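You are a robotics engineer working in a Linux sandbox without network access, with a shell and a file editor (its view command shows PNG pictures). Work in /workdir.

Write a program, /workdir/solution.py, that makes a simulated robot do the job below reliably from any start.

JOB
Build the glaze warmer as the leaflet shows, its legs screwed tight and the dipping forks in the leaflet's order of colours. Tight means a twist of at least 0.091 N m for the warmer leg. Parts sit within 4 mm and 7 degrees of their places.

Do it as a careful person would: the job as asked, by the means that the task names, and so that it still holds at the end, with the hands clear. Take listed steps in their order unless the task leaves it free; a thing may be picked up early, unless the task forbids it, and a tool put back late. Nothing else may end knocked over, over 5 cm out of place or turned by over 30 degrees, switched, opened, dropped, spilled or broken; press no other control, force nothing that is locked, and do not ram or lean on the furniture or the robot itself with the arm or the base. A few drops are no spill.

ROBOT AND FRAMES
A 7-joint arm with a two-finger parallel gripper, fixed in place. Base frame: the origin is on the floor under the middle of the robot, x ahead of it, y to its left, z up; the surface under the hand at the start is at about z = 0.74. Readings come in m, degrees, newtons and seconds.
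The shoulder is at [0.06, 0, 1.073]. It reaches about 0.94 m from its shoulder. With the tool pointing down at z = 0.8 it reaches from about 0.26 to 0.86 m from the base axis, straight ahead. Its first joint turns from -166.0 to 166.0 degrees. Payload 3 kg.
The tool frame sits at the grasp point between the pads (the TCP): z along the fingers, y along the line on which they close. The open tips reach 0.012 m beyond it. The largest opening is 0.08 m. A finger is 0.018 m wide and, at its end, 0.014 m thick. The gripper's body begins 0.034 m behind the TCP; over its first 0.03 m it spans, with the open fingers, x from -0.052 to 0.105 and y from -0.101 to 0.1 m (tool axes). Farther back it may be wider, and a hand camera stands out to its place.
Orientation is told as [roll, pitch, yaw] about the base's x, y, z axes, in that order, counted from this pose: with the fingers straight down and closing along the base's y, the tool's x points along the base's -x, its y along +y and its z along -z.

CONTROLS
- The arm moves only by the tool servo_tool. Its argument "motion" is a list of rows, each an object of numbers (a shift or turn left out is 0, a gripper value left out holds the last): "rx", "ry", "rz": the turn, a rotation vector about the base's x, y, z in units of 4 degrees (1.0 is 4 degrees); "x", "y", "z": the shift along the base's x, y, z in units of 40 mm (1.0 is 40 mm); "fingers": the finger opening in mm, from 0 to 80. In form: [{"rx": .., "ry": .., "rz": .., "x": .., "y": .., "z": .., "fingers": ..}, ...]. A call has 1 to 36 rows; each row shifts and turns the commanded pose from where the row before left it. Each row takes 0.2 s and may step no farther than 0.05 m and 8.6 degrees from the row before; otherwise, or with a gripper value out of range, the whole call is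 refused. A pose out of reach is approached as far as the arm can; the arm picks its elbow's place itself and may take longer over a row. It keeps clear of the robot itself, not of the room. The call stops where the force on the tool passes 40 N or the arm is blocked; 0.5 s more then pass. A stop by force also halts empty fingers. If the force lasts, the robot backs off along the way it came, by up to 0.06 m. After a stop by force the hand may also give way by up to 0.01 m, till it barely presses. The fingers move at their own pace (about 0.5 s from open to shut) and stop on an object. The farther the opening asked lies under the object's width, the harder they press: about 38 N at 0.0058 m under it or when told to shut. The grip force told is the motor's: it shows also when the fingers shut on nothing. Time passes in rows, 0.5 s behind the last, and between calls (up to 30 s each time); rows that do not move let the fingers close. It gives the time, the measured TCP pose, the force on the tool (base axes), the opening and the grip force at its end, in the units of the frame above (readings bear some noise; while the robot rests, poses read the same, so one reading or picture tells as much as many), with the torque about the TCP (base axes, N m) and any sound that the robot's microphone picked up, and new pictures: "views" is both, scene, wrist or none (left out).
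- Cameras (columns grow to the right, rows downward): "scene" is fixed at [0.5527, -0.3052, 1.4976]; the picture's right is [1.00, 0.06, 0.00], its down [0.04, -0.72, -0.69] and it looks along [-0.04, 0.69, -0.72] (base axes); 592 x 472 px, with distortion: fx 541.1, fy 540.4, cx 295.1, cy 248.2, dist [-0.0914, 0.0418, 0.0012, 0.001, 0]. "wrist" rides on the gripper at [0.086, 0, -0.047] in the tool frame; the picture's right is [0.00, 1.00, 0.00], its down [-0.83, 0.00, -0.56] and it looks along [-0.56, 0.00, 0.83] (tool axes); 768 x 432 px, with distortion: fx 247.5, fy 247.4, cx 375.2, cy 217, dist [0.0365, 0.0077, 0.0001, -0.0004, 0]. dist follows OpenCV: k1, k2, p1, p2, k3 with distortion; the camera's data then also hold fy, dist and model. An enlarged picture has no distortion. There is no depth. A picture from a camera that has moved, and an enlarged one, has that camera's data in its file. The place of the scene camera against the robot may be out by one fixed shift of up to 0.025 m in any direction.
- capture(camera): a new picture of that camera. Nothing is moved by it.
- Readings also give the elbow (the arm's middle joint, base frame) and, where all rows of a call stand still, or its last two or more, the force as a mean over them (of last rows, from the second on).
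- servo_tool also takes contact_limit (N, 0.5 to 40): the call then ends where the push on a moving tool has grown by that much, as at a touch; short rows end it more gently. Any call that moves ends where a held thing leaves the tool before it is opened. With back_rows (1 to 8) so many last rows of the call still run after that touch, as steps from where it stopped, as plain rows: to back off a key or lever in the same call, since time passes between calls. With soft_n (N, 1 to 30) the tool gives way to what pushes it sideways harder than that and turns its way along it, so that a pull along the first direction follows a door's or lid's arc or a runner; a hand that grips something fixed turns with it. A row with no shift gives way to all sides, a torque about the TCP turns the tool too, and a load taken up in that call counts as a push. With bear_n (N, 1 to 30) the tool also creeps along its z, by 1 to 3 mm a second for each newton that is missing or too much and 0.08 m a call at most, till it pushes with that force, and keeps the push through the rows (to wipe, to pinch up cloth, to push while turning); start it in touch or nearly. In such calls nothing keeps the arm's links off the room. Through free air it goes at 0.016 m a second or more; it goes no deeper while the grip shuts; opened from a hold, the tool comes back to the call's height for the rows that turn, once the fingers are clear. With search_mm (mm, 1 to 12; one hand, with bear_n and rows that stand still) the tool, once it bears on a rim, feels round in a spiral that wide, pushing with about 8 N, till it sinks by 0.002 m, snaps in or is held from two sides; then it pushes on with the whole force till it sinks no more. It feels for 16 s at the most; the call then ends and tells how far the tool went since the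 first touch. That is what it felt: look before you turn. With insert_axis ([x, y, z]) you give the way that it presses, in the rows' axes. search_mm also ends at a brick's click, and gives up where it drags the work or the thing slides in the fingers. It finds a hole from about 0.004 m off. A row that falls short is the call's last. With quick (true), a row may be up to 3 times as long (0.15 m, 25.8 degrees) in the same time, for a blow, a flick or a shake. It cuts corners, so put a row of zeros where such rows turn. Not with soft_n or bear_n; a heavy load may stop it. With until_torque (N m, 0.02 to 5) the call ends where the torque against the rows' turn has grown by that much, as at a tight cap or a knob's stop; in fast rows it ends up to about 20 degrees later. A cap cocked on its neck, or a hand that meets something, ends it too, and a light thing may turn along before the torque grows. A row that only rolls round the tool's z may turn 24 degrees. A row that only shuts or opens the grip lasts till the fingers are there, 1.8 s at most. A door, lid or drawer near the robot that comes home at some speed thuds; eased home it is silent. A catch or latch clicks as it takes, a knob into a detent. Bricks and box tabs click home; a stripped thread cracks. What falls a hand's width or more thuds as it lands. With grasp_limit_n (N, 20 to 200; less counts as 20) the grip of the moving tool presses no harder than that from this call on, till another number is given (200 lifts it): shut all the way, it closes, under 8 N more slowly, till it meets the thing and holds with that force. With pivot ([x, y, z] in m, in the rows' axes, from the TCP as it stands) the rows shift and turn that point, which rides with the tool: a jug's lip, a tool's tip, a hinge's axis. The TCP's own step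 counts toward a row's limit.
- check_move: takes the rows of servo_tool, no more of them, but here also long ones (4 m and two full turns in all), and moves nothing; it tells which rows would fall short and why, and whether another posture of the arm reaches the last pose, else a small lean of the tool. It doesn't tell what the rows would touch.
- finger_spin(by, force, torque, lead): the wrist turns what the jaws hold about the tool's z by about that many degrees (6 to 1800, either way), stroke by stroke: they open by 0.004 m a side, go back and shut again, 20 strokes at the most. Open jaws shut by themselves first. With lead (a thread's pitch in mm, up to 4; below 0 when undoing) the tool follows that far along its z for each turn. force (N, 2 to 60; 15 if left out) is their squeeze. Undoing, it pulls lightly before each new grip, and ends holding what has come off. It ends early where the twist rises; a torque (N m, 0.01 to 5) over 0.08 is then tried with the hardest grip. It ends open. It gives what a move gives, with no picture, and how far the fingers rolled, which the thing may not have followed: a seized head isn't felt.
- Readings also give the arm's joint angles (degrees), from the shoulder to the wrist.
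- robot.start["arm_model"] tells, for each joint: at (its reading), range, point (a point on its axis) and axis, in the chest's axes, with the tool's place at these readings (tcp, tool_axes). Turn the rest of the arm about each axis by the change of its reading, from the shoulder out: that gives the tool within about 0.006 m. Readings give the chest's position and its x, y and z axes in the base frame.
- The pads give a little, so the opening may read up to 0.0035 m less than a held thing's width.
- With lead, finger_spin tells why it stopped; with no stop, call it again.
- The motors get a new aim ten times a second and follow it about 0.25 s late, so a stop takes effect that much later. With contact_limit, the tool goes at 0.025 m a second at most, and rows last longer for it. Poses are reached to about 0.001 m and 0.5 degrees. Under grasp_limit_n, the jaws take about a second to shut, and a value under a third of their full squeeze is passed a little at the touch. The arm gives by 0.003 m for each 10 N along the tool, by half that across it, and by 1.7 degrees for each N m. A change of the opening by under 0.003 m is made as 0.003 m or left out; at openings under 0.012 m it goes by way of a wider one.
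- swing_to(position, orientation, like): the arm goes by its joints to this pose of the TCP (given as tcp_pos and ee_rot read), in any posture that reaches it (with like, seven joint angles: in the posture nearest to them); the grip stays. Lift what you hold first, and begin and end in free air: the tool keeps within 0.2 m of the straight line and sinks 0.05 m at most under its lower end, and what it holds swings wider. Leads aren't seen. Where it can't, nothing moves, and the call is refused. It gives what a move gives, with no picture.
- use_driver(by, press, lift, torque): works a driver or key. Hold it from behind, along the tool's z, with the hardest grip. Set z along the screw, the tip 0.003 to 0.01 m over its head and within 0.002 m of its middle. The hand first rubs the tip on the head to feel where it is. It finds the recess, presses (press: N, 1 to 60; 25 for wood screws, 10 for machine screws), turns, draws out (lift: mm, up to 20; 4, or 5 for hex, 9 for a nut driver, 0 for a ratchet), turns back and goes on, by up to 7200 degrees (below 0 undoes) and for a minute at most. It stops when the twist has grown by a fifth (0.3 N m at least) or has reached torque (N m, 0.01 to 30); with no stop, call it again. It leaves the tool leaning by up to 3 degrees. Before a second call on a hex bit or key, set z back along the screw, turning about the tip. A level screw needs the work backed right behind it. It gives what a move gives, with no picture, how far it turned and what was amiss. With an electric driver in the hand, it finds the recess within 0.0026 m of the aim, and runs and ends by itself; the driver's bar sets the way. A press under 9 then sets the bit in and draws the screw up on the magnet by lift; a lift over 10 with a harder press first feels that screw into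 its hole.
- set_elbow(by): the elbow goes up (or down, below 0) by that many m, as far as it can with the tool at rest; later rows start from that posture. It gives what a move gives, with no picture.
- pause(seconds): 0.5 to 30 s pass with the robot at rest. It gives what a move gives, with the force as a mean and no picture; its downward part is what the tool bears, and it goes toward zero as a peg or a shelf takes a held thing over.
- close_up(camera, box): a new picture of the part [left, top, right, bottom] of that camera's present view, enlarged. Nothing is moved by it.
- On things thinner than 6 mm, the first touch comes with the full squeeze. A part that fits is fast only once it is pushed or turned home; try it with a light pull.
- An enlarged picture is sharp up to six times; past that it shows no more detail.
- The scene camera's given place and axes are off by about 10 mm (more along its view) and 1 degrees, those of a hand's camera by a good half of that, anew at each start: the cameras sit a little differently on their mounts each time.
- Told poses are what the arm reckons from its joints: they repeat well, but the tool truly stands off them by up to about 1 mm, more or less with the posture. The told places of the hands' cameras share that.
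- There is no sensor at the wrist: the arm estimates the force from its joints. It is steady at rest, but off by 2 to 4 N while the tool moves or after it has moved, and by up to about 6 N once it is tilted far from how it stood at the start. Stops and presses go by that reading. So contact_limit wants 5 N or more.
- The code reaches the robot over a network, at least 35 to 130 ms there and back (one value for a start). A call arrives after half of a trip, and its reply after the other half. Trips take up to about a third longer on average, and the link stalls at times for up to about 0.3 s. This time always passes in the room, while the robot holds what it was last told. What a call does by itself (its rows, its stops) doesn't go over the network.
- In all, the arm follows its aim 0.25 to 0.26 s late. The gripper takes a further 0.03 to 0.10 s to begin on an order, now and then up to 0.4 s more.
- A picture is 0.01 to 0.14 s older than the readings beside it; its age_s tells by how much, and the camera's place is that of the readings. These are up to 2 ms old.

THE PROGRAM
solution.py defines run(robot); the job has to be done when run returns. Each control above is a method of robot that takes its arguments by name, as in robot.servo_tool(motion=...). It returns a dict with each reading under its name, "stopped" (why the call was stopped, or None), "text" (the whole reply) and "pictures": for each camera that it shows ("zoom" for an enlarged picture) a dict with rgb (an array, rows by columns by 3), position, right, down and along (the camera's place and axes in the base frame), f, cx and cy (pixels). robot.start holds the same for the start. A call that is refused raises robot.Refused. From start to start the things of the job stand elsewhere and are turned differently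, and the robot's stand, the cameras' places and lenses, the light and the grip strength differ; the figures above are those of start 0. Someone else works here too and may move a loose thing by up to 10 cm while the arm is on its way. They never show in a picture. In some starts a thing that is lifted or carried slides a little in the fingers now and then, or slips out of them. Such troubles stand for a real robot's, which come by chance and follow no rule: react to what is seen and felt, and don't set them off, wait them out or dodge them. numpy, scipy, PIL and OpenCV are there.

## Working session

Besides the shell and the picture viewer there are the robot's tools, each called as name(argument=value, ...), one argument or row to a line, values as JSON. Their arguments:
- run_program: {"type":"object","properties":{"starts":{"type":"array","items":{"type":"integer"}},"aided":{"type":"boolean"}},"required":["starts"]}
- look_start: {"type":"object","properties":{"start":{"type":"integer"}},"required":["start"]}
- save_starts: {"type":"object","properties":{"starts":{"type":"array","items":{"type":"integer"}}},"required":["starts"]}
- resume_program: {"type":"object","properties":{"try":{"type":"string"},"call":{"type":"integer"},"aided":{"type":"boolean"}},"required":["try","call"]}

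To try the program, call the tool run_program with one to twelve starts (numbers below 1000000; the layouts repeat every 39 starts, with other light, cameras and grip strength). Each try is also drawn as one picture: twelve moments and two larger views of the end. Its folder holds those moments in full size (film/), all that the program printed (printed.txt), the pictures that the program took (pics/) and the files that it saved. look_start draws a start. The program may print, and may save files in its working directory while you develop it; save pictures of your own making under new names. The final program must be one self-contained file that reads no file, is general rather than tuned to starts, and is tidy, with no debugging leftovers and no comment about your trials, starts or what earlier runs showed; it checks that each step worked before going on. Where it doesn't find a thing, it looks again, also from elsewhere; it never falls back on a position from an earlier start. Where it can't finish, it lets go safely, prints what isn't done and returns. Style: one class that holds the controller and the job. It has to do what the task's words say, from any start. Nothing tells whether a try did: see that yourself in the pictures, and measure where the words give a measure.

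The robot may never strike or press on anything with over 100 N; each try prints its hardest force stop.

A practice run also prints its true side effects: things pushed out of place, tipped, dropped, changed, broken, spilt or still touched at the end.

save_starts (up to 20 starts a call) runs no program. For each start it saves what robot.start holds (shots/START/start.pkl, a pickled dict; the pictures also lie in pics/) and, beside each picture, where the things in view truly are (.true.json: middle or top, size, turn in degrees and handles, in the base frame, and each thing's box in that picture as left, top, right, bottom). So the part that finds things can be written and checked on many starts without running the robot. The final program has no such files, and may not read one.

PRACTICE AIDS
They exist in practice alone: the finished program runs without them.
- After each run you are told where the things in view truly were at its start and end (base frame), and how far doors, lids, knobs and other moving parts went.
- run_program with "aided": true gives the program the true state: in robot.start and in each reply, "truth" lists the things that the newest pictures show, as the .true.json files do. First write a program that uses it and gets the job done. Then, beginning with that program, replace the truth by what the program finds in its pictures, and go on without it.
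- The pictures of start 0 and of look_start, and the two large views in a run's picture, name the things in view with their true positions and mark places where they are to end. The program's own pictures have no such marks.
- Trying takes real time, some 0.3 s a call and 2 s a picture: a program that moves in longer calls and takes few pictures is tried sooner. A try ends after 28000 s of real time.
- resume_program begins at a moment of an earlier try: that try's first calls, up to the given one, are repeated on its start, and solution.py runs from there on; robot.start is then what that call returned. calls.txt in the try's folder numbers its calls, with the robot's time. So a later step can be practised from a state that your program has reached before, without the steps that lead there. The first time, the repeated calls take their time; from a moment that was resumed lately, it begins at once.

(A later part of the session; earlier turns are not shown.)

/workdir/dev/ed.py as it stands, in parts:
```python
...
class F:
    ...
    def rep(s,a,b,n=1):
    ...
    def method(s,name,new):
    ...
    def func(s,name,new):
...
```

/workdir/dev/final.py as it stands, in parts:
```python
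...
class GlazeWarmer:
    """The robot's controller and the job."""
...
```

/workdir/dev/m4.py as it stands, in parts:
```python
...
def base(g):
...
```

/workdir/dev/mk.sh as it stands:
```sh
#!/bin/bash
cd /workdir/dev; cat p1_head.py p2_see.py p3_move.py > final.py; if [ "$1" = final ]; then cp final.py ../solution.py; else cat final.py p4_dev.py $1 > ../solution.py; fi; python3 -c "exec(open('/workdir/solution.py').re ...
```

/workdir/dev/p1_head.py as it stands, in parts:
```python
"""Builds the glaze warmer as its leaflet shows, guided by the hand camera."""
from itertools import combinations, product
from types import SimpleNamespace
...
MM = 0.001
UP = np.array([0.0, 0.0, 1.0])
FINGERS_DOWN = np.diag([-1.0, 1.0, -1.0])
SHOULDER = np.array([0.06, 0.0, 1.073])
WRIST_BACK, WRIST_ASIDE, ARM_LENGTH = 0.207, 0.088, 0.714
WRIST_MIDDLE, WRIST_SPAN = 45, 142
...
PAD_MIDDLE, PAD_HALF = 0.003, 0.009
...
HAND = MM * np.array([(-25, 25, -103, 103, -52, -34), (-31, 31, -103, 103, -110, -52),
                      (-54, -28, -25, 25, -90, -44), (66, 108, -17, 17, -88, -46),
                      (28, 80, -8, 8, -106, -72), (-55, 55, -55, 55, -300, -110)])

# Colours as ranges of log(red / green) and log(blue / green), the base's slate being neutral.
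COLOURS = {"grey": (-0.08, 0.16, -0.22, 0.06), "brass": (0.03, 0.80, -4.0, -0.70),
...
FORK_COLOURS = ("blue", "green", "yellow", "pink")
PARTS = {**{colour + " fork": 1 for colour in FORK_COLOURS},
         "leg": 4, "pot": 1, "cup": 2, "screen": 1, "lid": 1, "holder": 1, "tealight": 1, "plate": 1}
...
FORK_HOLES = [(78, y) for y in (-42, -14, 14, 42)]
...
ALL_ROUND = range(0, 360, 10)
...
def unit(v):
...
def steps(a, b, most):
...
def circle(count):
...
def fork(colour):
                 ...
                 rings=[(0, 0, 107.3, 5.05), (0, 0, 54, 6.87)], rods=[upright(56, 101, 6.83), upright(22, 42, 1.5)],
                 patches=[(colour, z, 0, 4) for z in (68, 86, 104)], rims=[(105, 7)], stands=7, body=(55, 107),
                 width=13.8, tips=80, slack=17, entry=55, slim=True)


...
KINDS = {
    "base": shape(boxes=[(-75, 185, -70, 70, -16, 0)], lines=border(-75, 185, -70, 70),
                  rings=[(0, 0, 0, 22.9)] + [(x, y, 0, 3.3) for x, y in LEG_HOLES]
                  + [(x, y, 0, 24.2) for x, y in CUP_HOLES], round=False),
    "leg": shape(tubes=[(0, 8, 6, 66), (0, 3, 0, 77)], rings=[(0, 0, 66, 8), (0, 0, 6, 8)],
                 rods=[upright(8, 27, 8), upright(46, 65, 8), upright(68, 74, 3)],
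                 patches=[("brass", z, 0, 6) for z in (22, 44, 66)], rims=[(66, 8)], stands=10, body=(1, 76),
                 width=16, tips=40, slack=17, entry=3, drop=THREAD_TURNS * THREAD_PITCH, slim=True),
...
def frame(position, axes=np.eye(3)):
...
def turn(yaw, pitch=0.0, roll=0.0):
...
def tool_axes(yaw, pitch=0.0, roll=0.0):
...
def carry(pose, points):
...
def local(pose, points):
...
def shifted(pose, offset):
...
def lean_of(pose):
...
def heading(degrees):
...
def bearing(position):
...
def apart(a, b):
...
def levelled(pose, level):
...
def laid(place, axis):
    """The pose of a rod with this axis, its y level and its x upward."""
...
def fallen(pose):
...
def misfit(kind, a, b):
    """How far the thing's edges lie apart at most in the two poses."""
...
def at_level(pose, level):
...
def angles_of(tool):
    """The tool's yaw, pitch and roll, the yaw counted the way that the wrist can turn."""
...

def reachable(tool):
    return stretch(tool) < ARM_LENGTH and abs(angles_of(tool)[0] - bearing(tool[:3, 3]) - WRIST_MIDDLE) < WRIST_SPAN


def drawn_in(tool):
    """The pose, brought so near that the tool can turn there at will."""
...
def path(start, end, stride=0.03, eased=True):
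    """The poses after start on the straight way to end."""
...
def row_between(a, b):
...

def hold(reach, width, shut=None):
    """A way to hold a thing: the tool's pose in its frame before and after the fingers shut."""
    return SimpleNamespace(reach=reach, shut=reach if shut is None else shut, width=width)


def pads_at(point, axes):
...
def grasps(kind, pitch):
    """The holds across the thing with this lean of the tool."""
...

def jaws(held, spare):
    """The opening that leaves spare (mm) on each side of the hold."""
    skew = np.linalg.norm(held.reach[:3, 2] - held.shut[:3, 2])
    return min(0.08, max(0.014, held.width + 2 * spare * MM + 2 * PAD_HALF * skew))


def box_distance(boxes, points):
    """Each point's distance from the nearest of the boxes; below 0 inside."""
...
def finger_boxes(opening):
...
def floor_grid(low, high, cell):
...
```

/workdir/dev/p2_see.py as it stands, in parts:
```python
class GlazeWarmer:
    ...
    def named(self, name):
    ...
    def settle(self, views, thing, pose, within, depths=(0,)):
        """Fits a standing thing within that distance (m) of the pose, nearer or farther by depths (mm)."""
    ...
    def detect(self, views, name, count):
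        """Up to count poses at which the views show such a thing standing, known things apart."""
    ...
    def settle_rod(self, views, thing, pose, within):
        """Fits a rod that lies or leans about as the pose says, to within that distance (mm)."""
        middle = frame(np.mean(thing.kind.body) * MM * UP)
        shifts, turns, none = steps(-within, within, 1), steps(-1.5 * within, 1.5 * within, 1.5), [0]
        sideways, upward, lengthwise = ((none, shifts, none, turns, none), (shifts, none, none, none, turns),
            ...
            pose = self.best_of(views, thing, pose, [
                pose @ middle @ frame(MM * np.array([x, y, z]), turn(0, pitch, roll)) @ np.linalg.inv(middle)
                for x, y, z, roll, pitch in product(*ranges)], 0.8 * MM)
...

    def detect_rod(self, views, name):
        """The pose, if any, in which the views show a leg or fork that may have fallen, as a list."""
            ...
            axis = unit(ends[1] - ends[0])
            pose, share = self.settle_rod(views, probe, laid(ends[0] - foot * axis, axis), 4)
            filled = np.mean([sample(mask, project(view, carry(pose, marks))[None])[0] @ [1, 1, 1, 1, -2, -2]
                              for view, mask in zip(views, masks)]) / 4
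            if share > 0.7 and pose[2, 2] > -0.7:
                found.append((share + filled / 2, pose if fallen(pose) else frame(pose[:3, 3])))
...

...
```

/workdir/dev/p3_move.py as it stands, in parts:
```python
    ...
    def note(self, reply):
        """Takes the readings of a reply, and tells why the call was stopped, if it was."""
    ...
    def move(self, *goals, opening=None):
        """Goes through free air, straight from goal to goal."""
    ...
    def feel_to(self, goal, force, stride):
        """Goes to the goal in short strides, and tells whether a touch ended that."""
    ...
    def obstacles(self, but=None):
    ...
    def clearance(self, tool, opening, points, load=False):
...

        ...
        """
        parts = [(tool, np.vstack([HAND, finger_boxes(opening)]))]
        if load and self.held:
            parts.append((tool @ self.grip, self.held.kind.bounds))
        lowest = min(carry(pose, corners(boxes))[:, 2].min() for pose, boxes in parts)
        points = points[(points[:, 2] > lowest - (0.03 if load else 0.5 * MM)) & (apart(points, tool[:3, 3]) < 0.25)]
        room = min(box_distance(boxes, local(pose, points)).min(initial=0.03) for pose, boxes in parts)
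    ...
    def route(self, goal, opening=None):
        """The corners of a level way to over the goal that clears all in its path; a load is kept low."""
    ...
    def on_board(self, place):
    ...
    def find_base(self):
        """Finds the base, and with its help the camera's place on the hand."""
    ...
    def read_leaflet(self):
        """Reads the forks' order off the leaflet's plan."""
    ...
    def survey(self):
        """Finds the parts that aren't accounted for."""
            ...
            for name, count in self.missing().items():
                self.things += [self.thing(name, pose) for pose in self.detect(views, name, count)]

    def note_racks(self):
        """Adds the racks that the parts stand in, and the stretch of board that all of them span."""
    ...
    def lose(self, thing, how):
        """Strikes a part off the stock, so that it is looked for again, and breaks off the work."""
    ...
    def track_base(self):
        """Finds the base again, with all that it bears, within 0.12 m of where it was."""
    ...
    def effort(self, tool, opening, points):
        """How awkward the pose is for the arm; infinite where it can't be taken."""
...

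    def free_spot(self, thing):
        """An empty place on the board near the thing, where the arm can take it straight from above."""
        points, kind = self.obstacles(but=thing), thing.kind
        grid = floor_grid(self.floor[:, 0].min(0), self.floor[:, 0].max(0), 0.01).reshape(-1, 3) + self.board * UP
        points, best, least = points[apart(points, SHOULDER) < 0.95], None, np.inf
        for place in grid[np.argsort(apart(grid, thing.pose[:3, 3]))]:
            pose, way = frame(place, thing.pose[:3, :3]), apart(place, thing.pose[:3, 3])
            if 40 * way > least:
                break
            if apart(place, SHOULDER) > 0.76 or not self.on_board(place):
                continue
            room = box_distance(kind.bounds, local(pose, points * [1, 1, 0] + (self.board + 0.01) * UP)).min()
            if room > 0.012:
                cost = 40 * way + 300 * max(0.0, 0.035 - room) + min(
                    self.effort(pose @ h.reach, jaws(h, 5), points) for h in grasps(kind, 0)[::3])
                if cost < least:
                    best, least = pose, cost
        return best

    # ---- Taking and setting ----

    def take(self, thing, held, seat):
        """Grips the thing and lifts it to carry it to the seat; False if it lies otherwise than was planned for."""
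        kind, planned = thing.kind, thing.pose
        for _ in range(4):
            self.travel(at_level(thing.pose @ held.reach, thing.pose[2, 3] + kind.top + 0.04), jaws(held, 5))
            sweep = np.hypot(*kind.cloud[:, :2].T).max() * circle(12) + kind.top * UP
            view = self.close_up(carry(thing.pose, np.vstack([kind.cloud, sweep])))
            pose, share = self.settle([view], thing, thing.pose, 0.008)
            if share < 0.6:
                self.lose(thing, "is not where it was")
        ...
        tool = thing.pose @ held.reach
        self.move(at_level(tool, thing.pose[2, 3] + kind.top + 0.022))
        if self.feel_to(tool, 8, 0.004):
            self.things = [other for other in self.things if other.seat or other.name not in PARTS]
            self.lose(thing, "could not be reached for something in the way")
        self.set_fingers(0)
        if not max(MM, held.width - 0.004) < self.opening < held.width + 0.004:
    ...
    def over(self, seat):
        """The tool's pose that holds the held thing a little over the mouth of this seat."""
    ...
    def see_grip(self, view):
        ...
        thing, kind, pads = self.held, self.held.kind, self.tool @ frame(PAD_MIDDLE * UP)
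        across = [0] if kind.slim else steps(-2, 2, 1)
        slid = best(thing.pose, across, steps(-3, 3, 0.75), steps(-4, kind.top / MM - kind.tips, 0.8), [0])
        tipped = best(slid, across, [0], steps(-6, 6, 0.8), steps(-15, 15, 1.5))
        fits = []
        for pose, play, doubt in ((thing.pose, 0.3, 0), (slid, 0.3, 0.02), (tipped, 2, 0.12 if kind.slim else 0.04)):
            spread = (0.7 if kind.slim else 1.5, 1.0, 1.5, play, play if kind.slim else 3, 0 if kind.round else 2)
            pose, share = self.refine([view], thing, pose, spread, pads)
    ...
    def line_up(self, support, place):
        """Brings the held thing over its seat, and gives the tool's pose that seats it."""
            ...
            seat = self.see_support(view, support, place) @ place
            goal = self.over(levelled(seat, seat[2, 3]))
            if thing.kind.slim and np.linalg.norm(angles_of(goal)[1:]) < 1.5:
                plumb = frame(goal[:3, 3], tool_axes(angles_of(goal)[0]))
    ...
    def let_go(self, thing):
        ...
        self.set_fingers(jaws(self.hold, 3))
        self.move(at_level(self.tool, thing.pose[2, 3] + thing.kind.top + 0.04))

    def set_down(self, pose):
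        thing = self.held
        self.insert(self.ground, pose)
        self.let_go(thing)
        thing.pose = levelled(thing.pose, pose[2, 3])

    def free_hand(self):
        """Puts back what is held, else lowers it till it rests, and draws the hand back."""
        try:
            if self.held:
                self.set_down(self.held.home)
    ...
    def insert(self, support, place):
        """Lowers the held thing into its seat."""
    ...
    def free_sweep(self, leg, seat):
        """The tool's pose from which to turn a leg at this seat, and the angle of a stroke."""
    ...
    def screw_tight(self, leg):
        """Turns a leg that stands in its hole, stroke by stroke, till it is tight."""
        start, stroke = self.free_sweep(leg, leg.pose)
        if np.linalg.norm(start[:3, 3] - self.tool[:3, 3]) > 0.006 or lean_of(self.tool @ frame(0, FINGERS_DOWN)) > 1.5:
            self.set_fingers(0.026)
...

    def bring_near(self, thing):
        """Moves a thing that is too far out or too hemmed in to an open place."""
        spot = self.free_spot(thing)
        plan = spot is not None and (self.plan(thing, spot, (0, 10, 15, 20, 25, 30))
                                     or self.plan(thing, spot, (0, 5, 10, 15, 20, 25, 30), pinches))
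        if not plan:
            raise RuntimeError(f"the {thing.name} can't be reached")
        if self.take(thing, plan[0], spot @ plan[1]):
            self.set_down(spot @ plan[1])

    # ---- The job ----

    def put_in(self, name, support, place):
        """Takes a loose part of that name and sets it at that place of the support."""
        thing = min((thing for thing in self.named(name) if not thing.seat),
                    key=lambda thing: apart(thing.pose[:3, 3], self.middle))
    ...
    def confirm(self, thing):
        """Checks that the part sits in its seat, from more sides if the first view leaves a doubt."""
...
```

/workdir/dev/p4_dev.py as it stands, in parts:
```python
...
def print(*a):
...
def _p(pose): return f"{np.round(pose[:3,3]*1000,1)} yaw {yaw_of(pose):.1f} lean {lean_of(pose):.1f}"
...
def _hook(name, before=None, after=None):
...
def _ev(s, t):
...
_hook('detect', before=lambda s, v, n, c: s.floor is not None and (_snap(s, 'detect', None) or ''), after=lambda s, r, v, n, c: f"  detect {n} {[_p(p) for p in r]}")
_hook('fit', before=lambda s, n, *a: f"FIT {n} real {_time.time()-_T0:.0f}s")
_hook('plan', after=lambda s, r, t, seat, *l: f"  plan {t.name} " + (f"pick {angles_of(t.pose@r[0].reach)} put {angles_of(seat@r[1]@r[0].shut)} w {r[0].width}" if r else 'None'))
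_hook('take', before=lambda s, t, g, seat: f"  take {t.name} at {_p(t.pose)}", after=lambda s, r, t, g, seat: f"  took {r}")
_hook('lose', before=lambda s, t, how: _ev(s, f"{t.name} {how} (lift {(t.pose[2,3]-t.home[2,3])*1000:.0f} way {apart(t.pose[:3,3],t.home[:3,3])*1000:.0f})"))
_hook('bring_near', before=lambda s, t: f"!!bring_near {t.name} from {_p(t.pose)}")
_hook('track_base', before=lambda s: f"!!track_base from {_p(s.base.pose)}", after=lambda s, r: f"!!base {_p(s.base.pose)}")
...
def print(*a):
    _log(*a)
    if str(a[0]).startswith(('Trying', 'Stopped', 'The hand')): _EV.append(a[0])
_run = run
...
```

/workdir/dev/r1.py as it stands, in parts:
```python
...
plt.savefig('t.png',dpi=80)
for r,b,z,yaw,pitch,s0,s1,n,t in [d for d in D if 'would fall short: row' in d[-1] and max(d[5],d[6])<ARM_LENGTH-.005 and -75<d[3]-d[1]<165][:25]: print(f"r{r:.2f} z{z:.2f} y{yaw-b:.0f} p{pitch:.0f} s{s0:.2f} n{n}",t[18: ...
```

View /workdir/dev/t.png

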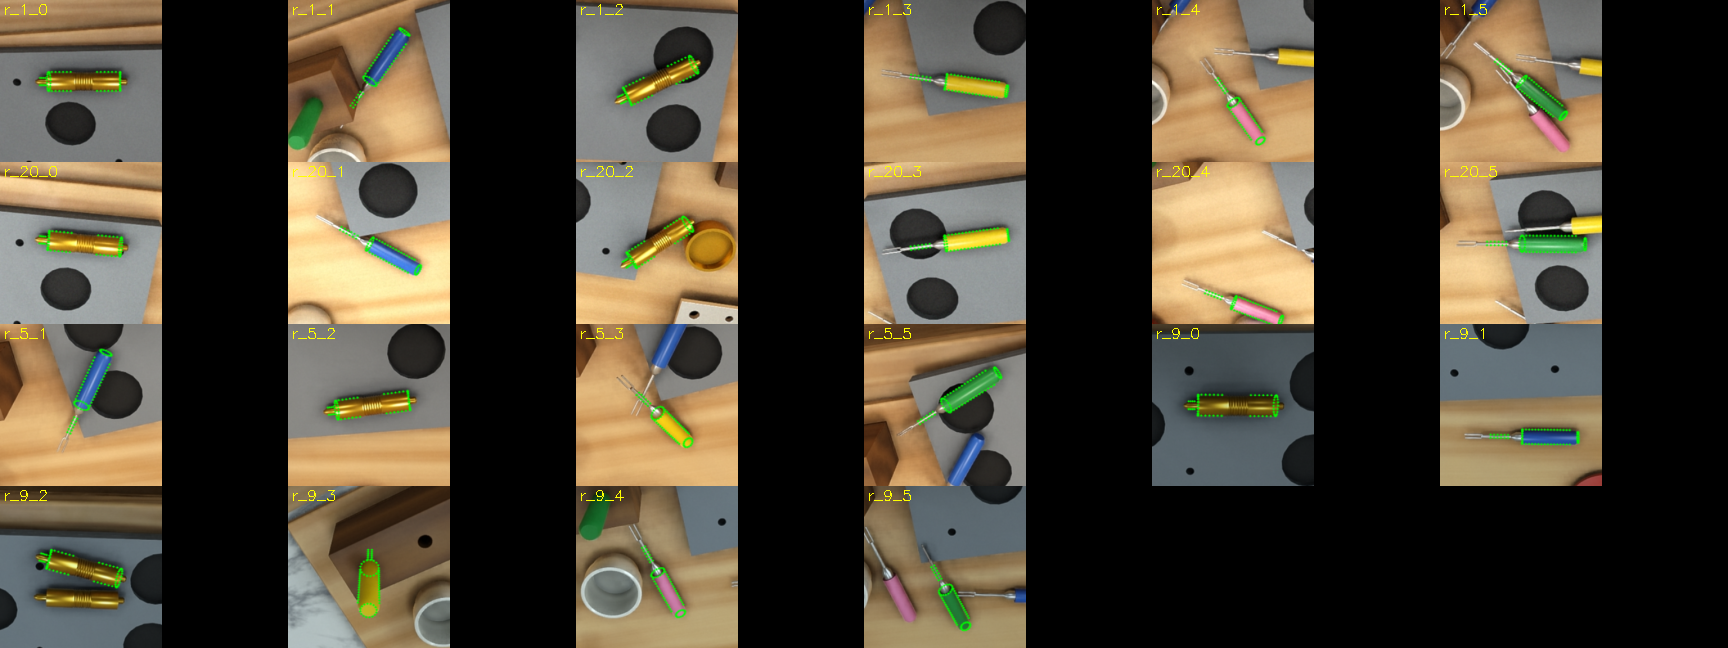

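```bash
cd /workdir/dev; sed -i '/matplotlib/d; /fig,ax/d; /ax.plot/d; /plt.save/d; s/ and -75<d\[3\]-d\[1\]<165//; /^print(coll/d' r1.py; python3 r1.py
```

```text
r0.53 z0.89 y-79 p-63 s0.45 n25 row 24, 25 (row 24: joint 2, 7 at its end (1 is at the shoulder); short by 0.01 m and 5.0 de
r0.60 z0.81 y181 p64 s0.45 n17 row 17 (row 17: joint 5 at its end (1 is at the shoulder); short by 0.081 m and 0.0 degrees;
r0.45 z0.77 y187 p60 s0.33 n18 row 18 (row 18: joint 2, 5 at its end (1 is at the shoulder); short by 0.103 m and 1.0 degre
r0.43 z0.87 y-101 p-43 s0.39 n31 row 31 (row 31: the arm would meet the robot's body; short by 0.08 m and 1.0 degrees; anothe
r0.50 z0.78 y-55 p-62 s0.38 n23 row 23 (row 23: joint 2, 5, 7 at its end (1 is at the shoulder); short by 0.009 m and 1.0 de
r0.49 z0.85 y-84 p-46 s0.41 n25 row 25 (row 25: the arm would meet the robot's body; short by 0.095 m and 0.0 degrees; anoth
r0.48 z0.83 y-85 p-50 s0.41 n26 row 26 (row 26: the arm would meet the robot's body; short by 0.117 m and 2.0 degrees; anoth
r0.51 z0.78 y-66 p-46 s0.41 n21 row 21 (row 21: the arm would meet the robot's body; short by 0.138 m and 0.0 degrees; anoth
r0.42 z0.84 y-59 p-47 s0.30 n22 row 22 (row 22: joint 2, 7 at its end (1 is at the shoulder); short by 0.076 m and 1.0 degre
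r0.43 z0.83 y-28 p-56 s0.27 n21 row 20 (row 20: the arm would meet the robot's body; short by 0.005 m and 4.0 degrees; anoth
r0.47 z0.83 y-61 p-59 s0.35 n24 row 24 (row 24: joint 2, 7 at its end (1 is at the shoulder); short by 0.03 m and 1.0 degree
r0.55 z0.86 y-98 p-53 s0.52 n27 row 26, 27 (row 26: the arm would meet the robot's body; short by 0.012 m and 6.0 degrees; a
r0.48 z0.82 y-10 p-61 s0.33 n15 row 15 (row 15: joint 5, 7 at its end (1 is at the shoulder); short by 0.033 m and 1.0 degre
```

```bash
cd /workdir/dev; python3 - <<'E'
from ed import F
with F('p1_head.py') as f:
    f.rep('''(-55, 55, -55, 55, -300, -110)])
''','''(-55, 55, -55, 55, -300, -110)])
WRIST = MM * np.array([(-50, 50, -125, 125, -55, 55)])
''')
    f.func('stretch','''
def wrist_of(tool):
    """Where the forearm ends for this pose."""
    back = tool[:3, 3] - WRIST_BACK * tool[:3, 2]
    return back - WRIST_ASIDE * unit(np.cross(tool[:3, 2], np.cross(back - SHOULDER, tool[:3, 2])))


def stretch(tool):
    return np.linalg.norm(wrist_of(tool) - SHOULDER)


def slant_of(tool):
    return 180 - lean_of(tool)
''')
    f.func('reachable','''
def reachable(tool):
    aside, steep = angles_of(tool)[0] - bearing(tool[:3, 3]) - WRIST_MIDDLE, max(0.0, slant_of(tool) - 30)
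    return stretch(tool) < ARM_LENGTH and steep < 27 and 3 * steep - WRIST_SPAN < aside < WRIST_SPAN
''')
    f.rep('''def hold(reach, width, shut=None):
    """A way to hold a thing: the tool's pose in its frame before and after the fingers shut."""
    return SimpleNamespace(reach=reach, shut=reach if shut is None else shut, width=width)
''','''def hold(reach, width, shut=None, raised=0.0):
    """A way to hold a thing: the tool's pose in its frame before and after the fingers shut.

    The fingers go down by raised more, as far as there is room.
    """
    return SimpleNamespace(reach=reach, shut=reach if shut is None else shut, width=width, raised=raised)
''')
    f.rep('''def jaws(''','''def slants(kind, pitch):
    """The holds across a fallen rod with this angle between it and the tool."""
    angle, axes = np.radians(abs(pitch)), tool_axes(0 if pitch > 0 else 180, pitch)
    raised = (PAD_HALF + MM) * (abs(np.cos(angle)) + np.sin(angle)) + (2.5 - kind.width / 2) * MM
    return [hold(pads_at([raised, 0, z * MM], axes), kind.width * MM, raised=raised)
            for z in np.arange(kind.body[0] + 14, kind.body[1] - 10, 12)]


def all_turns(pose):
    return [pose @ frame([0, 0, 0], turn(yaw)) for yaw in ALL_ROUND]


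def top_of(thing):
    return carry(thing.pose, thing.kind.cloud)[:, 2].max()


def jaws(''')
with F('p2_see.py') as f:
    f.rep("if share > 0.7 and pose[2, 2] > -0.7:","if share > 0.65 and pose[2, 2] > -0.7:")
with F('p3_move.py') as f:
    f.rep('''        parts = [(tool, np.vstack([HAND, finger_boxes(opening)]))]
''','''        parts = [(tool, np.vstack([HAND, finger_boxes(opening)]))]
        if slant_of(tool) > 20:
            parts.append((frame(wrist_of(tool), turn(bearing(tool[:3, 3]))), WRIST))
''')
    f.rep("(apart(points, tool[:3, 3]) < 0.25)]","(apart(points, tool[:3, 3]) < 0.3)]")
    f.rep('''                self.things += [self.thing(name, pose) for pose in self.detect(views, name, count)]
''','''                rod = KINDS[name].slim and self.floor is not None
                poses = self.detect_rod(views, name) if rod else self.detect(views, name, count)
                self.things += [self.thing(name, pose) for pose in poses]
''')
    f.method('plan','''
    def plan(self, thing, seats, leans, ways=grasps):
        """The hold and the one of the seats that suit both taking the thing and setting it; or None."""
        points, best, least = self.obstacles(but=thing), None, np.inf
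        for lean in (side * lean for lean in leans for side in ((-1, 1) if lean else (1,))):
            odd = 0.6 * abs(abs(lean) - leans[0])
            holds = ways(thing.kind, lean) if odd < least else []
            taking = [odd + self.effort(thing.pose @ held.reach, jaws(held, 5), points) for held in holds]
            for index in np.argsort(taking)[:150 // len(seats)]:
                held = holds[index]
                for seat in seats if taking[index] < least else ():
                    total = taking[index] + self.effort(seat @ held.shut, jaws(held, 3), points)
                    if total < least:
                        best, least = (held, seat), total
        return best
''')
    f.method('free_spot','''
    def free_spot(self, thing):
        """An empty place on the board near the thing, where the arm can take it well.

        A fallen rod is to lie there with its head toward the arm.
        """
        points, kind, best, least = self.obstacles(but=thing), thing.kind, None, np.inf
        grid = floor_grid(self.floor[:, 0].min(0), self.floor[:, 0].max(0), 0.012).reshape(-1, 3) + self.board * UP
        ground = points * [1, 1, 0] + (self.board + 0.007) * UP
        for place in grid[np.argsort(apart(grid, thing.pose[:3, 3]))]:
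            way = 40 * apart(place, thing.pose[:3, 3])
            if way > least:
                break
            if apart(place, SHOULDER) > 0.76 or not self.on_board(place):
                continue
            poses, needs = [frame(place, thing.pose[:3, :3])], [grasps(kind, 0)[::3]]
            if fallen(thing.pose):
                middle = frame(MM * np.array([kind.width / 2, 0, -np.mean(kind.body)]))
                poses = [laid(place, -heading(bearing(place) + aside)) @ middle for aside in (0, -35, -70)]
                needs = [slants(kind, -45)[-2:], slants(kind, 90)[1:2] + slants(kind, -90)[1:2]]
            for pose in poses:
                room = box_distance(kind.bounds, local(pose, ground)).min()
                cost = way + 300 * max(0.0, 0.035 - room) if room > 0.012 else np.inf
                for holds in needs:
                    if cost < least:
                        cost += min(self.effort(pose @ held.reach, jaws(held, 5), points) for held in holds)
                if cost < least:
                    best, least = pose, cost
        return best
''')
    f.rep("thing.pose[2, 3] + kind.top + 0.04), jaws(held, 5))","top_of(thing) + 0.04), jaws(held, 5))")
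    f.rep("            pose, share = self.settle([view], thing, thing.pose, 0.008)\n",
          "            pose, share = (self.settle_rod if fallen(thing.pose) else self.settle)([view], thing, thing.pose, 0.008)\n")
    f.rep('''        self.move(at_level(tool, thing.pose[2, 3] + kind.top + 0.022))
        if self.feel_to(tool, 8, 0.004):
            self.things = [other for other in self.things if other.seat or other.name not in PARTS]
            self.lose(thing, "could not be reached for something in the way")
''','''        self.move(at_level(tool, top_of(thing) + 0.022))
        if not self.feel_to(tool, 8, 0.004) and held.raised:
            self.feel_to(shifted(tool, -held.raised * thing.pose[:3, 0]), 6, 0.001)
        if self.tool[2, 3] > tool[2, 3] + 0.003:
            self.things = [other for other in self.things if other.seat or other.kind.slim or other.name not in PARTS]
            self.lose(thing, "could not be reached for something in the way")
''')
    f.rep('''        across = [0] if kind.slim else steps(-2, 2, 1)
''','''        grooved = kind.slim and not self.hold.raised
        across = [0] if grooved else steps(-2, 2, 1)
''')
    f.rep("0.12 if kind.slim else 0.04","0.12 if grooved else 0.04")
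    f.rep("spread = (0.7 if kind.slim else 1.5, 1.0, 1.5, play, play if kind.slim else 3, 0 if kind.round else 2)",
          "spread = (0.7 if grooved else 1.5, 1.0, 1.5, play, play if grooved else 3, 0 if kind.round else 2)")
    f.rep("goal = self.over(levelled(seat, seat[2, 3]))","goal = self.over(frame(seat[:3, 3], (support.pose @ place)[:3, :3]))")
    f.rep("if thing.kind.slim and np.linalg.norm(angles_of(goal)[1:]) < 1.5:","if thing.kind.slim and slant_of(goal) < 1.5:")
    f.rep("thing.pose[2, 3] + thing.kind.top + 0.04","top_of(thing) + 0.04")
    f.method('set_down','''
    def set_down(self, pose):
        thing = self.held
        if fallen(pose):
            self.feel_to(shifted(self.line_up(self.ground, pose), -0.002 * UP), 6, 0.003)
        else:
            self.insert(self.ground, pose)
        thing.pose = pose
        self.let_go(thing)
''')
    f.rep("lean_of(self.tool @ frame(0, FINGERS_DOWN)) > 1.5","slant_of(self.tool) > 1.5")
    f.method('bring_near','''
    def bring_near(self, thing):
        """Moves a thing that lies too far out, too hemmed in or the wrong way to an open place, if it can."""
        spot, leans = self.free_spot(thing), (0, 5, 10, 15, 20, 25, 30)
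        if spot is None:
            return False
        if fallen(thing.pose):
            plan = self.plan(thing, [spot], (90, 75, 105, 60, 120, 45, 135), slants)
        else:
            seats = all_turns(spot) if thing.kind.round else [spot]
            plan = self.plan(thing, seats, leans) or self.plan(thing, seats, leans, pinches)
        if plan and self.take(thing, *plan):
            self.set_down(plan[1])
        return bool(plan)
''')
    f.method('put_in','''
    def put_in(self, thing, support, place):
        """Takes a loose part and sets it at that place of the support, if the arm can as things lie."""
        loosed = support.pose @ shifted(place, thing.kind.drop * MM * UP)
        seats = all_turns(loosed) if thing.kind.round else [loosed]
        if fallen(thing.pose):
            plan = self.plan(thing, seats, (45, 40, 50, 35, 55, 25, 15), slants)
        else:
            plan = self.plan(thing, seats, (0,) if thing.kind.slim else (0, 5, 10, 15))
        if not plan:
            return False
        held, seat = plan
        if thing.name == "leg" and not fallen(thing.pose):
            start, _ = self.free_sweep(thing, loosed)
            seat = frame(loosed[:3, 3], (start @ np.linalg.inv(held.shut))[:3, :3])
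        if self.take(thing, held, seat):
            self.insert(support, np.linalg.inv(support.pose) @ seat)
            self.held, thing.pose, thing.seat = None, support.pose @ place, (support, place)
            if thing.name != "leg":
                self.let_go(thing)
        return True
''')
    f.method('fit','''
    def advance(self, name, support, place):
        """Does the next thing toward seating a part of that name, and tells whether it is seen to sit there."""
        self.survey()
        for thing in self.named(name):
            if thing.seat and thing.seat[1] is place:
                if name == "leg" and not thing.tight:
                    self.screw_tight(thing)
                self.confirm(thing)
                return True
        loose = sorted((thing for thing in self.named(name) if not thing.seat),
                       key=lambda thing: (not fallen(thing.pose), apart(thing.pose[:3, 3], self.middle)))
        if not any(self.put_in(thing, support, place) or self.bring_near(thing) for thing in loose):
            raise RuntimeError(f"the {name} can't be reached")
        return False

    def fit(self, name, support, place):
        """Works till a part of that name is seen to sit at that place of the support."""
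        troubles, upset = 0, False
        for _ in range(20):
            try:
                if upset:
                    self.free_hand()
                    self.track_base()
                    upset = False
                if self.advance(name, support, place):
                    return
            except (RuntimeError, self.robot.Refused) as trouble:
                troubles, upset = troubles + 1, True
                if troubles > 6:
                    raise
                print(f"Trying again, as {trouble}.")
        raise RuntimeError(f"the {name} is not in its place")
''')
with F('p2_see.py') as f:
    f.rep("to within that distance (mm).","to within that distance (m).")
    f.rep("shifts, turns, none = steps(-within, within, 1), steps(-1.5 * within, 1.5 * within, 1.5), [0]","shifts, turns, none = steps(-within, within, MM), steps(-9, 9, 1.5), [0]")
    f.rep("frame(MM * np.array([x, y, z]), turn(0, pitch, roll))","frame([x, y, z], turn(0, pitch, roll))")
    f.rep("axis, axis), 4)","axis, axis), 0.004)")
with F('p4_dev.py') as f:
    f.rep("put {angles_of(seat@r[1]@r[0].shut)} w {r[0].width}","put {angles_of(r[1]@r[0].shut)} at z {r[0].shut[2,3]*1000:.0f}")
    f.rep("_hook('fit',","""_hook('detect_rod', before=lambda s, v, n: _snap(s, 'detect', None) or '', after=lambda s, r, v, n: f"  detect_rod {n} {[_p(p) for p in r]}")
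_hook('free_spot', after=lambda s, r, t: f"  spot {r is not None and _p(r)}")
_hook('settle_rod', after=lambda s, r, v, t, p, w: f"  settle_rod {len(v)} share {r[1]:.2f} misfit {misfit(t.kind, r[0], p)*1000:.1f} {_p(r[0])}")
_hook('fit',""")
E
./mk.sh; cat > f3.py <<'E'
"""offline: feasibility of standing up randomly fallen rods"""
from snap import *
from multiprocessing import Pool
def job(a):
    run,seed=a; rng=np.random.default_rng(seed); out=[]
    S=[s for s in snaps(run) if s['tag']=='settle' and KINDS[s['things'][s['thing']][0]].slim]
    for s in [S[i] for i in rng.choice(len(S),4,replace=False)]:
        g,_,t=load(run,s); g.held=None
        if t.name=='leg':
            g.fork_order=FORK_COLOURS; n=sum(bool(o.seat) for o in g.named('leg')); seat=g.base.pose@shifted(g.steps()[n][2],.003*UP)
        else:
            n=sum(bool(o.seat) for o in g.things if 'fork' in o.name); seat=g.named('plate')[0].pose@frame(MM*np.array([*FORK_HOLES[n],-55]))
        pts=g.obstacles(but=t); home=t.pose[:3,3].copy()
        while True:
            c=home+(seat[:3,3]-home)*rng.uniform(0,1); ax=heading(rng.uniform(0,360)); c=c+ax*rng.uniform(0,.02)+np.r_[rng.normal(0,.015,2),0]
            m=np.mean(t.kind.body)*MM; b=local(g.base.pose,c+ax*m)/MM
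            on=-75<b[0]<185 and abs(b[1])<70
            c[2]=(g.base.pose[2,3] if on else g.board)+t.kind.width/2*MM; p=laid(c,ax)
            if box_distance(t.kind.bounds,local(p,pts[pts[:,2]>c[2]-.005]*[1,1,0]+c[2]*UP)).min()>.001 and g.on_board(c+ax*m+.04*heading(g.outward)): break
        t.pose=p; t0=time.time(); L=(45,40,50,35,55,25,15)
        r=g.plan(t,all_turns(seat),L,slants); txt=f"{run[9:]} {t.name[:4]}{n} b{b[:2].round()} "
        if r: out.append(txt+f"direct {angles_of(p@r[0].reach).round()} {angles_of(r[1]@r[0].shut).round()} z{r[0].shut[2,3]*1000:.0f}"); continue
        spot=g.free_spot(t)
        if spot is None: out.append(txt+'NOSPOT'); continue
        r=g.plan(t,[spot],(90,75,105,60,120,45,135),slants); t.pose=spot
        r2=g.plan(t,all_turns(seat),L,slants)
        out.append(txt+f"{'relay' if r else 'NOPICK'} {(local(g.base.pose,spot[:3,3])[:2]/MM).round()} "+(f"{angles_of(spot@r2[0].reach).round()} {angles_of(r2[1]@r2[0].shut).round()} z{r2[0].shut[2,3]*1000:.0f}" if r2 else 'NOPUT')+f" {time.time()-t0:.0f}s")
    return out
for o in Pool(2).imap(job,[(f'021_start{s}',s) for s in (15,16,17,18,19,21,22,23,25,26)]): print('\n'.join(o))
E
OMP_NUM_THREADS=1 timeout 570 python3 f3.py
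```

```text
1543 ../solution.py
15 yell2 b[224.  71.] direct [53. 45. -0.] [195. -45.   0.] z95
15 pink3 b[283.  45.] direct [-2. 45. -0.] [194. -45.   0.] z95
15 gree1 b[267.  -1.] NOPICK [419.  92.] [130.  45.  -0.] [195. -45.   0.] z95 24s
15 blue0 b[308.  25.] NOPICK [377. 141.] [135.  45.  -0.] [ 55. -45.   0.] z83 19s
16 gree1 b[206.  58.] NOPICK [416.  94.] [132.  45.  -0.] [195. -45.   0.] z95 16s
16 leg3 b[-67. -32.] NOSPOT
16 leg2 b[-190.   36.] direct [44. 35. -0.] [205. -55.  -0.] z65
16 pink3 b[235.  78.] direct [29. 35. -0.] [195. -55.   0.] z83
17 leg3 b[-42.  11.] NOPICK [277. 143.] [146.  45.  -0.] [ 46. -45.   0.] z41 12s
17 leg0 b[25. 15.] relay [174. 151.] [154.  40.  -0.] [ 56. -50.   0.] z65 12s
17 leg1 b[-59.  -9.] direct [126.  45.   0.] [ 56. -45.   0.] z65
17 gree1 b[247.  26.] direct [23. 45. -0.] [196. -45.   0.] z95
18 leg2 b[-87.  61.] relay [ 18. 179.] [157.  45.  -0.] [ 54. -45.  -0.] z53 16s
18 leg1 b[ 18. -27.] relay [293. 118.] [134.  45.  -0.] [ 44. -45.  -0.] z53 16s
18 gree1 b[278.  46.] direct [18. 40. -0.] [194. -50.   0.] z83
18 yell2 b[219.  47.] NOPICK [420.  75.] [126.  45.  -0.] [194. -45.   0.] z95 16s
19 yell2 b[228.  68.] relay [-336.  149.] [251.  45.   0.] [195. -45.   0.] z95 28s
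19 pink3 b[239. 102.] relay [-336.  149.] [251.  45.   0.] [185. -45.   0.] z83 30s
19 leg2 b[-71. -29.] direct [ 86. -35.   0.] [105.  55.   0.] z29
19 gree1 b[259.  31.] direct [14. 35. -0.] [195. -55.   0.] z83
21 pink3 b[281.  44.] relay [-115.   75.] [164.  45.  -0.] [175. -45.   0.] z83 24s
21 leg1 b[ 59. -27.] direct [-38.  40.  -0.] [ 35. -50.   0.] z65
21 leg2 b[-235.   21.] relay [ 21. 164.] [150.  45.  -0.] [ 55. -45.  -0.] z53 11s
21 blue0 b[ 89. -66.] NOPICK [-115.   75.] [164.  40.  -0.] [ 55. -50.   0.] z83 26s
22 leg2 b[-48. -26.] NOSPOT
22 blue0 b[195.  65.] NOPICK [-184.  106.] [179.  40.  -0.] [ 55. -50.   0.] z83 23s
22 leg3 b[-103.  -70.] direct [215.  45.  -0.] [ 55. -45.   0.] z65
22 leg1 b[-100.   28.] NOSPOT
23 leg2 b[-71.  19.] relay [ 24. 167.] [150.  45.  -0.] [ 55. -45.   0.] z53 13s
23 gree1 b[245.  63.] relay [-317.  143.] [243.  45.  -0.] [195. -45.   0.] z83 27s
23 leg0 b[ -5. -43.] direct [ 62. -35.   0.] [95. 55. -0.] z41
23 blue0 b[177.  52.] NOPICK [-317.  143.] [243.  45.  -0.] [ 45. -45.   0.] z83 25s
25 gree1 b[270.  72.] direct [30. 40. -0.] [195. -50.   0.] z83
25 leg0 b[ 4. 30.] relay [129. 152.] [153.  45.  -0.] [ 45. -45.   0.] z53 15s
25 pink3 b[279.  -2.] NOPICK [419. 128.] [133.  45.   0.] [194. -45.   0.] z95 27s
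25 leg2 b[-10.   4.] relay [206. 156.] [146.  40.   0.] [ 55. -50.   0.] z65 17s
26 leg1 b[-35.  -3.] direct [87. 45. -0.] [ 44. -45.  -0.] z65
26 leg3 b[-47. -22.] relay [204. 139.] [142.  45.  -0.] [ 54. -45.   0.] z53 15s
26 blue0 b[248.  57.] direct [60. 40. -0.] [ 35. -50.   0.] z95
26 leg2 b[-244.   -1.] NOPICK [204. 139.] [142.  45.  -0.] [ 54. -45.   0.] z53 13s
```

```bash
cd /workdir/dev; python3 - <<'E'
from ed import F
with F('p1_head.py') as f:
    f.rep("from itertools","from functools import partial\nfrom itertools")
    f.func('slants','''
def slants(kind, pitch, skew=0):
    """The holds across a fallen rod with this angle between it and the tool; shutting swings it by skew."""
    angle, axes = np.radians(abs(pitch)), tool_axes(0 if pitch > 0 else 180, pitch)
    raised = (PAD_HALF + MM) * (abs(np.cos(angle)) + np.sin(angle)) + (2.5 - kind.width / 2) * MM
    points = [[raised, 0, z * MM] for z in np.arange(kind.body[0] + 10, kind.body[1] - 8, 11)]
    return [hold(pads_at(point, turn(0, 0, skew) @ axes), kind.width * MM, pads_at(point, axes), raised)
            for point in points]
''')
    f.rep("held.reach[:3, 2] - held.shut[:3, 2]","held.reach[:3, 1] - held.shut[:3, 1]")
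    f.rep("body=(1, 76)","body=(1, 76), shaft=(12, 60)")
    f.rep("body=(55, 107)","body=(55, 107), shaft=(62, 100)")
    f.rep("np.arange(kind.body[0] + 10, kind.body[1] - 8, 11)","steps(*kind.shaft, 13)")
with F('p3_move.py') as f:
    f.rep('''            plan = self.plan(thing, [spot], (90, 75, 105, 60, 120, 45, 135), slants)
''','''            plans = (self.plan(thing, [spot], (90, 75, 105, 60, 120, 45, 135), partial(slants, skew=skew))
                     for skew in (0, 15, -15, 30, -30, 45, -45))
            plan = next(filter(None, plans), None)
''')
    f.rep("for aside in (0, -35, -70)]","for aside in (0, -30, -60, -90, 180)]")
    f.rep("needs = [slants(kind, -45)[-2:], slants(kind, 90)[1:2] + slants(kind, -90)[1:2]]","needs = [slants(kind, -45)[-2:-1] + slants(kind, -55)[-2:-1], slants(kind, 90)[2:3] + slants(kind, -90)[2:3]]")
with F('f3.py') as f:
    f.rep("""        r=g.plan(t,[spot],(90,75,105,60,120,45,135),slants); t.pose=spot
""","""        for sk in (0,15,-15,30,-30,45,-45):
            r=g.plan(t,[spot],(90,75,105,60,120,45,135),partial(slants,skew=sk))
            if r: txt+=f'sk{sk} '; break
        if not r:
            im=np.full((400,700,3),255,np.uint8); P=local(g.base.pose,pts)/MM
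            for q in P[np.argsort(P[:,2])]: cv2.circle(im,(int(q[0]+300),int(200-q[1])),2,(200-int(np.clip(q[2]+16,0,100)*2),)*3,-1)
            for q in local(g.base.pose,carry(p,t.kind.cloud))/MM: cv2.circle(im,(int(q[0]+300),int(200-q[1])),2,(0,0,255),-1)
            cv2.imwrite(f'/tmp/n_{run[9:]}_{t.name[:4]}{n}.png',im)
        t.pose=spot
""")
    f.rep("""if r: out.append(txt+f"direct""","""if r: continue; out.append(txt+f"direct""")
E
./mk.sh; rm -f /tmp/n_*; OMP_NUM_THREADS=1 timeout 570 python3 f3.py; python3 sheet.py 3 560 /tmp/n_*.png
```

```text
1547 ../solution.py
15 gree1 b[267.  -1.] sk30 relay [228.   5.] [27. 45. -0.] [195. -45.   0.] z89 11s
15 blue0 b[308.  25.] sk15 relay [228.   5.] [27. 45. -0.] [ 45. -45.   0.] z89 11s
16 gree1 b[206.  58.] sk45 relay [227.   4.] [28. 35. -0.] [195. -55.   0.] z89 19s
16 leg3 b[-67. -32.] sk0 relay [201. 147.] [157.  40.  -0.] [ 55. -50.   0.] z50 20s
17 leg3 b[-42.  11.] sk0 relay [209. 118.] [131.  45.   0.] [ 46. -45.   0.] z38 22s
17 leg0 b[25. 15.] sk0 relay [141. 123.] [137.  40.   0.] [176. -50.   0.] z50 14s
18 leg2 b[-87.  61.] sk0 relay [  6. 177.] [168.  45.  -0.] [224. -45.   0.] z38 14s
18 leg1 b[ 18. -27.] sk0 relay [  6. 176.] [168.  45.  -0.] [ 44. -45.  -0.] z38 15s
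18 yell2 b[219.  47.] sk15 relay [218.   1.] [23. 35. -0.] [194. -55.   0.] z89 17s
19 yell2 b[228.  68.] sk0 relay [367.  56.] [113.  40.  -0.] [185. -50.   0.] z89 19s
19 pink3 b[239. 102.] sk0 relay [359.  66.] [113.  45.  -0.] [175. -45.   0.] z77 20s
21 pink3 b[281.  44.] sk0 relay [352.  41.] [106.  40.  -0.] [165. -50.   0.] z77 25s
21 leg2 b[-235.   21.] sk0 relay [ 14. 126.] [130.  45.  -0.] [ 55. -45.  -0.] z50 14s
21 blue0 b[ 89. -66.] NOPICK [-114.   41.] [145.  40.  -0.] [ 25. -50.  -0.] z102 33s
22 blue0 b[195.  65.] sk-15 relay [353.  67.] [119.  40.  -0.] [ 45. -50.   0.] z89 14s
22 leg3 b[-103.  -70.] sk0 relay [-257.   69.] [221.  35.  -0.] [ 55. -55.   0.] z62 11s
22 leg1 b[-100.   28.] NOPICK [ 17. 119.] [142.  40.  -0.] [ 45. -50.  -0.] z50 14s
23 leg2 b[-71.  19.] sk0 relay [  9. 120.] [131.  50.   0.] [  5. -40.   0.] z38 13s
23 gree1 b[245.  63.] sk0 relay [355.  41.] [106.  40.  -0.] [175. -50.   0.] z77 24s
23 blue0 b[177.  52.] sk-30 relay [355.  41.] [106.  35.  -0.] [ 25. -55.   0.] z89 24s
25 leg0 b[ 4. 30.] sk0 relay [114. 122.] [134.  45.  -0.] [175. -45.   0.] z38 15s
25 pink3 b[279.  -2.] NOPICK [229.   4.] [28. 35. -0.] [194. -55.   0.] z89 10s
25 leg2 b[-10.   4.] sk0 relay [195. 154.] NOPUT 17s
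26 leg3 b[-47. -22.] sk0 relay [203. 145.] NOPUT 16s
26 leg2 b[-244.   -1.] sk30 relay [-49. 190.] [201.  40.  -0.] [ 54. -50.   0.] z62 13s
```

View /workdir/dev/t.png

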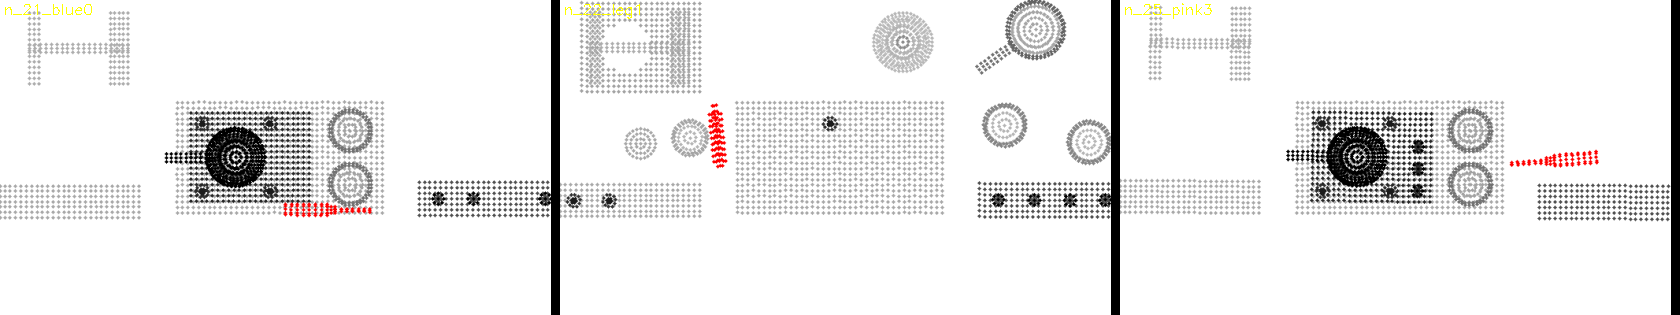

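```bash
cd /workdir/dev; python3 - <<'E'
from ed import F
with F('p1_head.py') as f:
    f.rep("shaft=(12, 60)","shaft=(14, 54)")
    f.rep("shaft=(62, 100)","shaft=(64, 96)")
with F('p3_move.py') as f:
    f.method('free_spot','''
    def free_spot(self, thing, *needs):
        """An empty place on the board near the thing, with room for one hold of each of the needs."""
        points, kind, best, least = self.obstacles(but=thing), thing.kind, None, np.inf
        grid = floor_grid(self.floor[:, 0].min(0), self.floor[:, 0].max(0), 0.012).reshape(-1, 3) + self.board * UP
        ground = points * [1, 1, 0] + (self.board + 0.007) * UP
        for place in grid[np.argsort(apart(grid, thing.pose[:3, 3]))]:
            way = (15 if kind.slim else 40) * apart(place, thing.pose[:3, 3])
            if way > least:
                break
            if apart(place, SHOULDER) > 0.76 or not self.on_board(place):
                continue
            poses = [frame(place, thing.pose[:3, :3])]
            if kind.slim:
                middle = frame(MM * np.array([kind.width / 2, 0, -np.mean(kind.body)]))
                poses = [laid(place, -heading(bearing(place) + aside)) @ middle for aside in (0, -30, -60, -90, 180)]
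            for pose in poses:
                room = box_distance(kind.bounds, local(pose, ground)).min()
                cost = way + 300 * max(0.0, 0.035 - room) if room > 0.012 else np.inf
                for holds in needs:
                    if cost < least:
                        cost += min(self.effort(pose @ held.reach, jaws(held, 5), points) for held in holds)
                if cost < least:
                    best, least = pose, cost
        return best
''')
    f.method('bring_near','''
    def plan_nearer(self, thing):
        """A plan to move a thing that stands too far out or too hemmed in to an open place; or None."""
        spot, leans = self.free_spot(thing, grasps(thing.kind, 0)[::3]), (0, 5, 10, 15, 20, 25, 30)
        seats = [] if spot is None else all_turns(spot) if thing.kind.round else [spot]
        return seats and (self.plan(thing, seats, leans) or self.plan(thing, seats, leans, pinches))

    def plan_relaying(self, thing, seats):
        """A plan to lay a fallen rod where a hold that suits one of the seats can take it; or None."""
        kind, points = thing.kind, self.obstacles(but=thing)
        holds = sorted((held for lean in (45, 50, 55) for held in slants(kind, -lean)),
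                       key=lambda held: min(self.effort(seat @ held.shut, jaws(held, 3), points) for seat in seats))
        spot = self.free_spot(thing, holds[:3], slants(kind, 90)[2:3] + slants(kind, -90)[2:3])
        plans = (self.plan(thing, [spot], (90, 75, 105, 60, 120, 45, 135), partial(slants, skew=skew))
                 for skew in (0, 15, -15, 30, -30, 45, -45, 60, -60) if spot is not None)
        return next(filter(None, plans), None)
''')
    f.rep('''        """Takes a loose part and sets it at that place of the support, if the arm can as things lie."""''',
          '''        """Sets a loose part at that place of the support, or first where it is to be had; False if neither can be."""''')
    f.rep('''        if not plan:
            return False
        held, seat = plan
''','''        if not plan:
            plan = self.plan_relaying(thing, seats) if fallen(thing.pose) else self.plan_nearer(thing)
            if plan and self.take(thing, *plan):
                self.set_down(plan[1])
            return bool(plan)
        held, seat = plan
''')
    f.rep("self.put_in(thing, support, place) or self.bring_near(thing) for","self.put_in(thing, support, place) for")
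with F('p4_dev.py') as f:
    f.rep("""_hook('bring_near', before=lambda s, t: f"!!bring_near {t.name} from {_p(t.pose)}")""","""_hook('plan_nearer', before=lambda s, t: f"!!bring_near {t.name} from {_p(t.pose)}")
_hook('plan_relaying', before=lambda s, t, x: _snap(s, 'relay', t) or _ev(s, 'relay'))""")
    f.rep("lambda s, r, t: f\"  spot","lambda s, r, t, *n: f\"  spot")
    f.rep("""_hook('plan', after=lambda s, r, t, seat, *l: f"  plan {t.name} " """,  """_hook('plan', after=lambda s, r, t, seat, *l: f"  plan {t.name} " """)
E
cat > x4.py <<'E'

_DROP = lambda t: t.kind.slim
_line_up = GlazeWarmer.line_up
_done = set()
def _lu(self, support, place):
    thing = self.held; key = (thing.name, sum(bool(t.seat) for t in self.things))
    if _DROP(thing) and key not in _done and support is not self.ground:
        _done.add(key); rng = np.random.default_rng(int(abs(self.tool[0,3])*1e6))
        poses = [self.tool]
        for goal in self.route(self.over(support.pose @ place)): poses += path(poses[-1], goal)
        rows = [row_between(a, b) for a, b in zip(poses, poses[1:])]
        k = int(len(rows) * rng.uniform(.15, .9)); rows[k]['fingers'] = min(80, self.opening / MM + 12); rows = rows[:k+2]
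        for i in range(0, len(rows), 36): self.note(self.robot.servo_tool(motion=rows[i:i+36]))
        self.held = None; self.lose(thing, 'DROP')
    return _line_up(self, support, place)
GlazeWarmer.line_up = _lu
E
sed -i "s/if str(a\[0\]).startswith(('Trying', 'Stopped', 'The hand')): _EV.append(a\[0\])/if str(a[0]).startswith(('Trying', 'Stopped', 'The hand')) and not (_EV and a[0][21:40] in _EV[-1]) and 'DROP' not in a[0]: _EV.append(a[0].replace('Trying again, as the', '>'))/" p4_dev.py
cat > x5.py <<'E'
_steps = GlazeWarmer.steps
def _build(self):
    try:
        self.find_base(); self.read_leaflet(); self.survey(); self.note_racks()
        for name, support, place in _steps(self)[:4]: self.fit(name, self.named(support)[0], place)
    except RuntimeError as e: print('Stopped', e)
    self.free_hand()
GlazeWarmer.build = _build
E
./mk.sh "x4.py x5.py"; cat mk.sh | tail -1 | cut -c1-200
```

```text
1571 ../solution.py
cd /workdir/dev; cat p1_head.py p2_see.py p3_move.py > final.py; if [ "$1" = final ]; then cp final.py ../solution.py; else cat final.py p4_dev.py $1 > ../solution.py; fi; python3 -c "exec(open('/work
```

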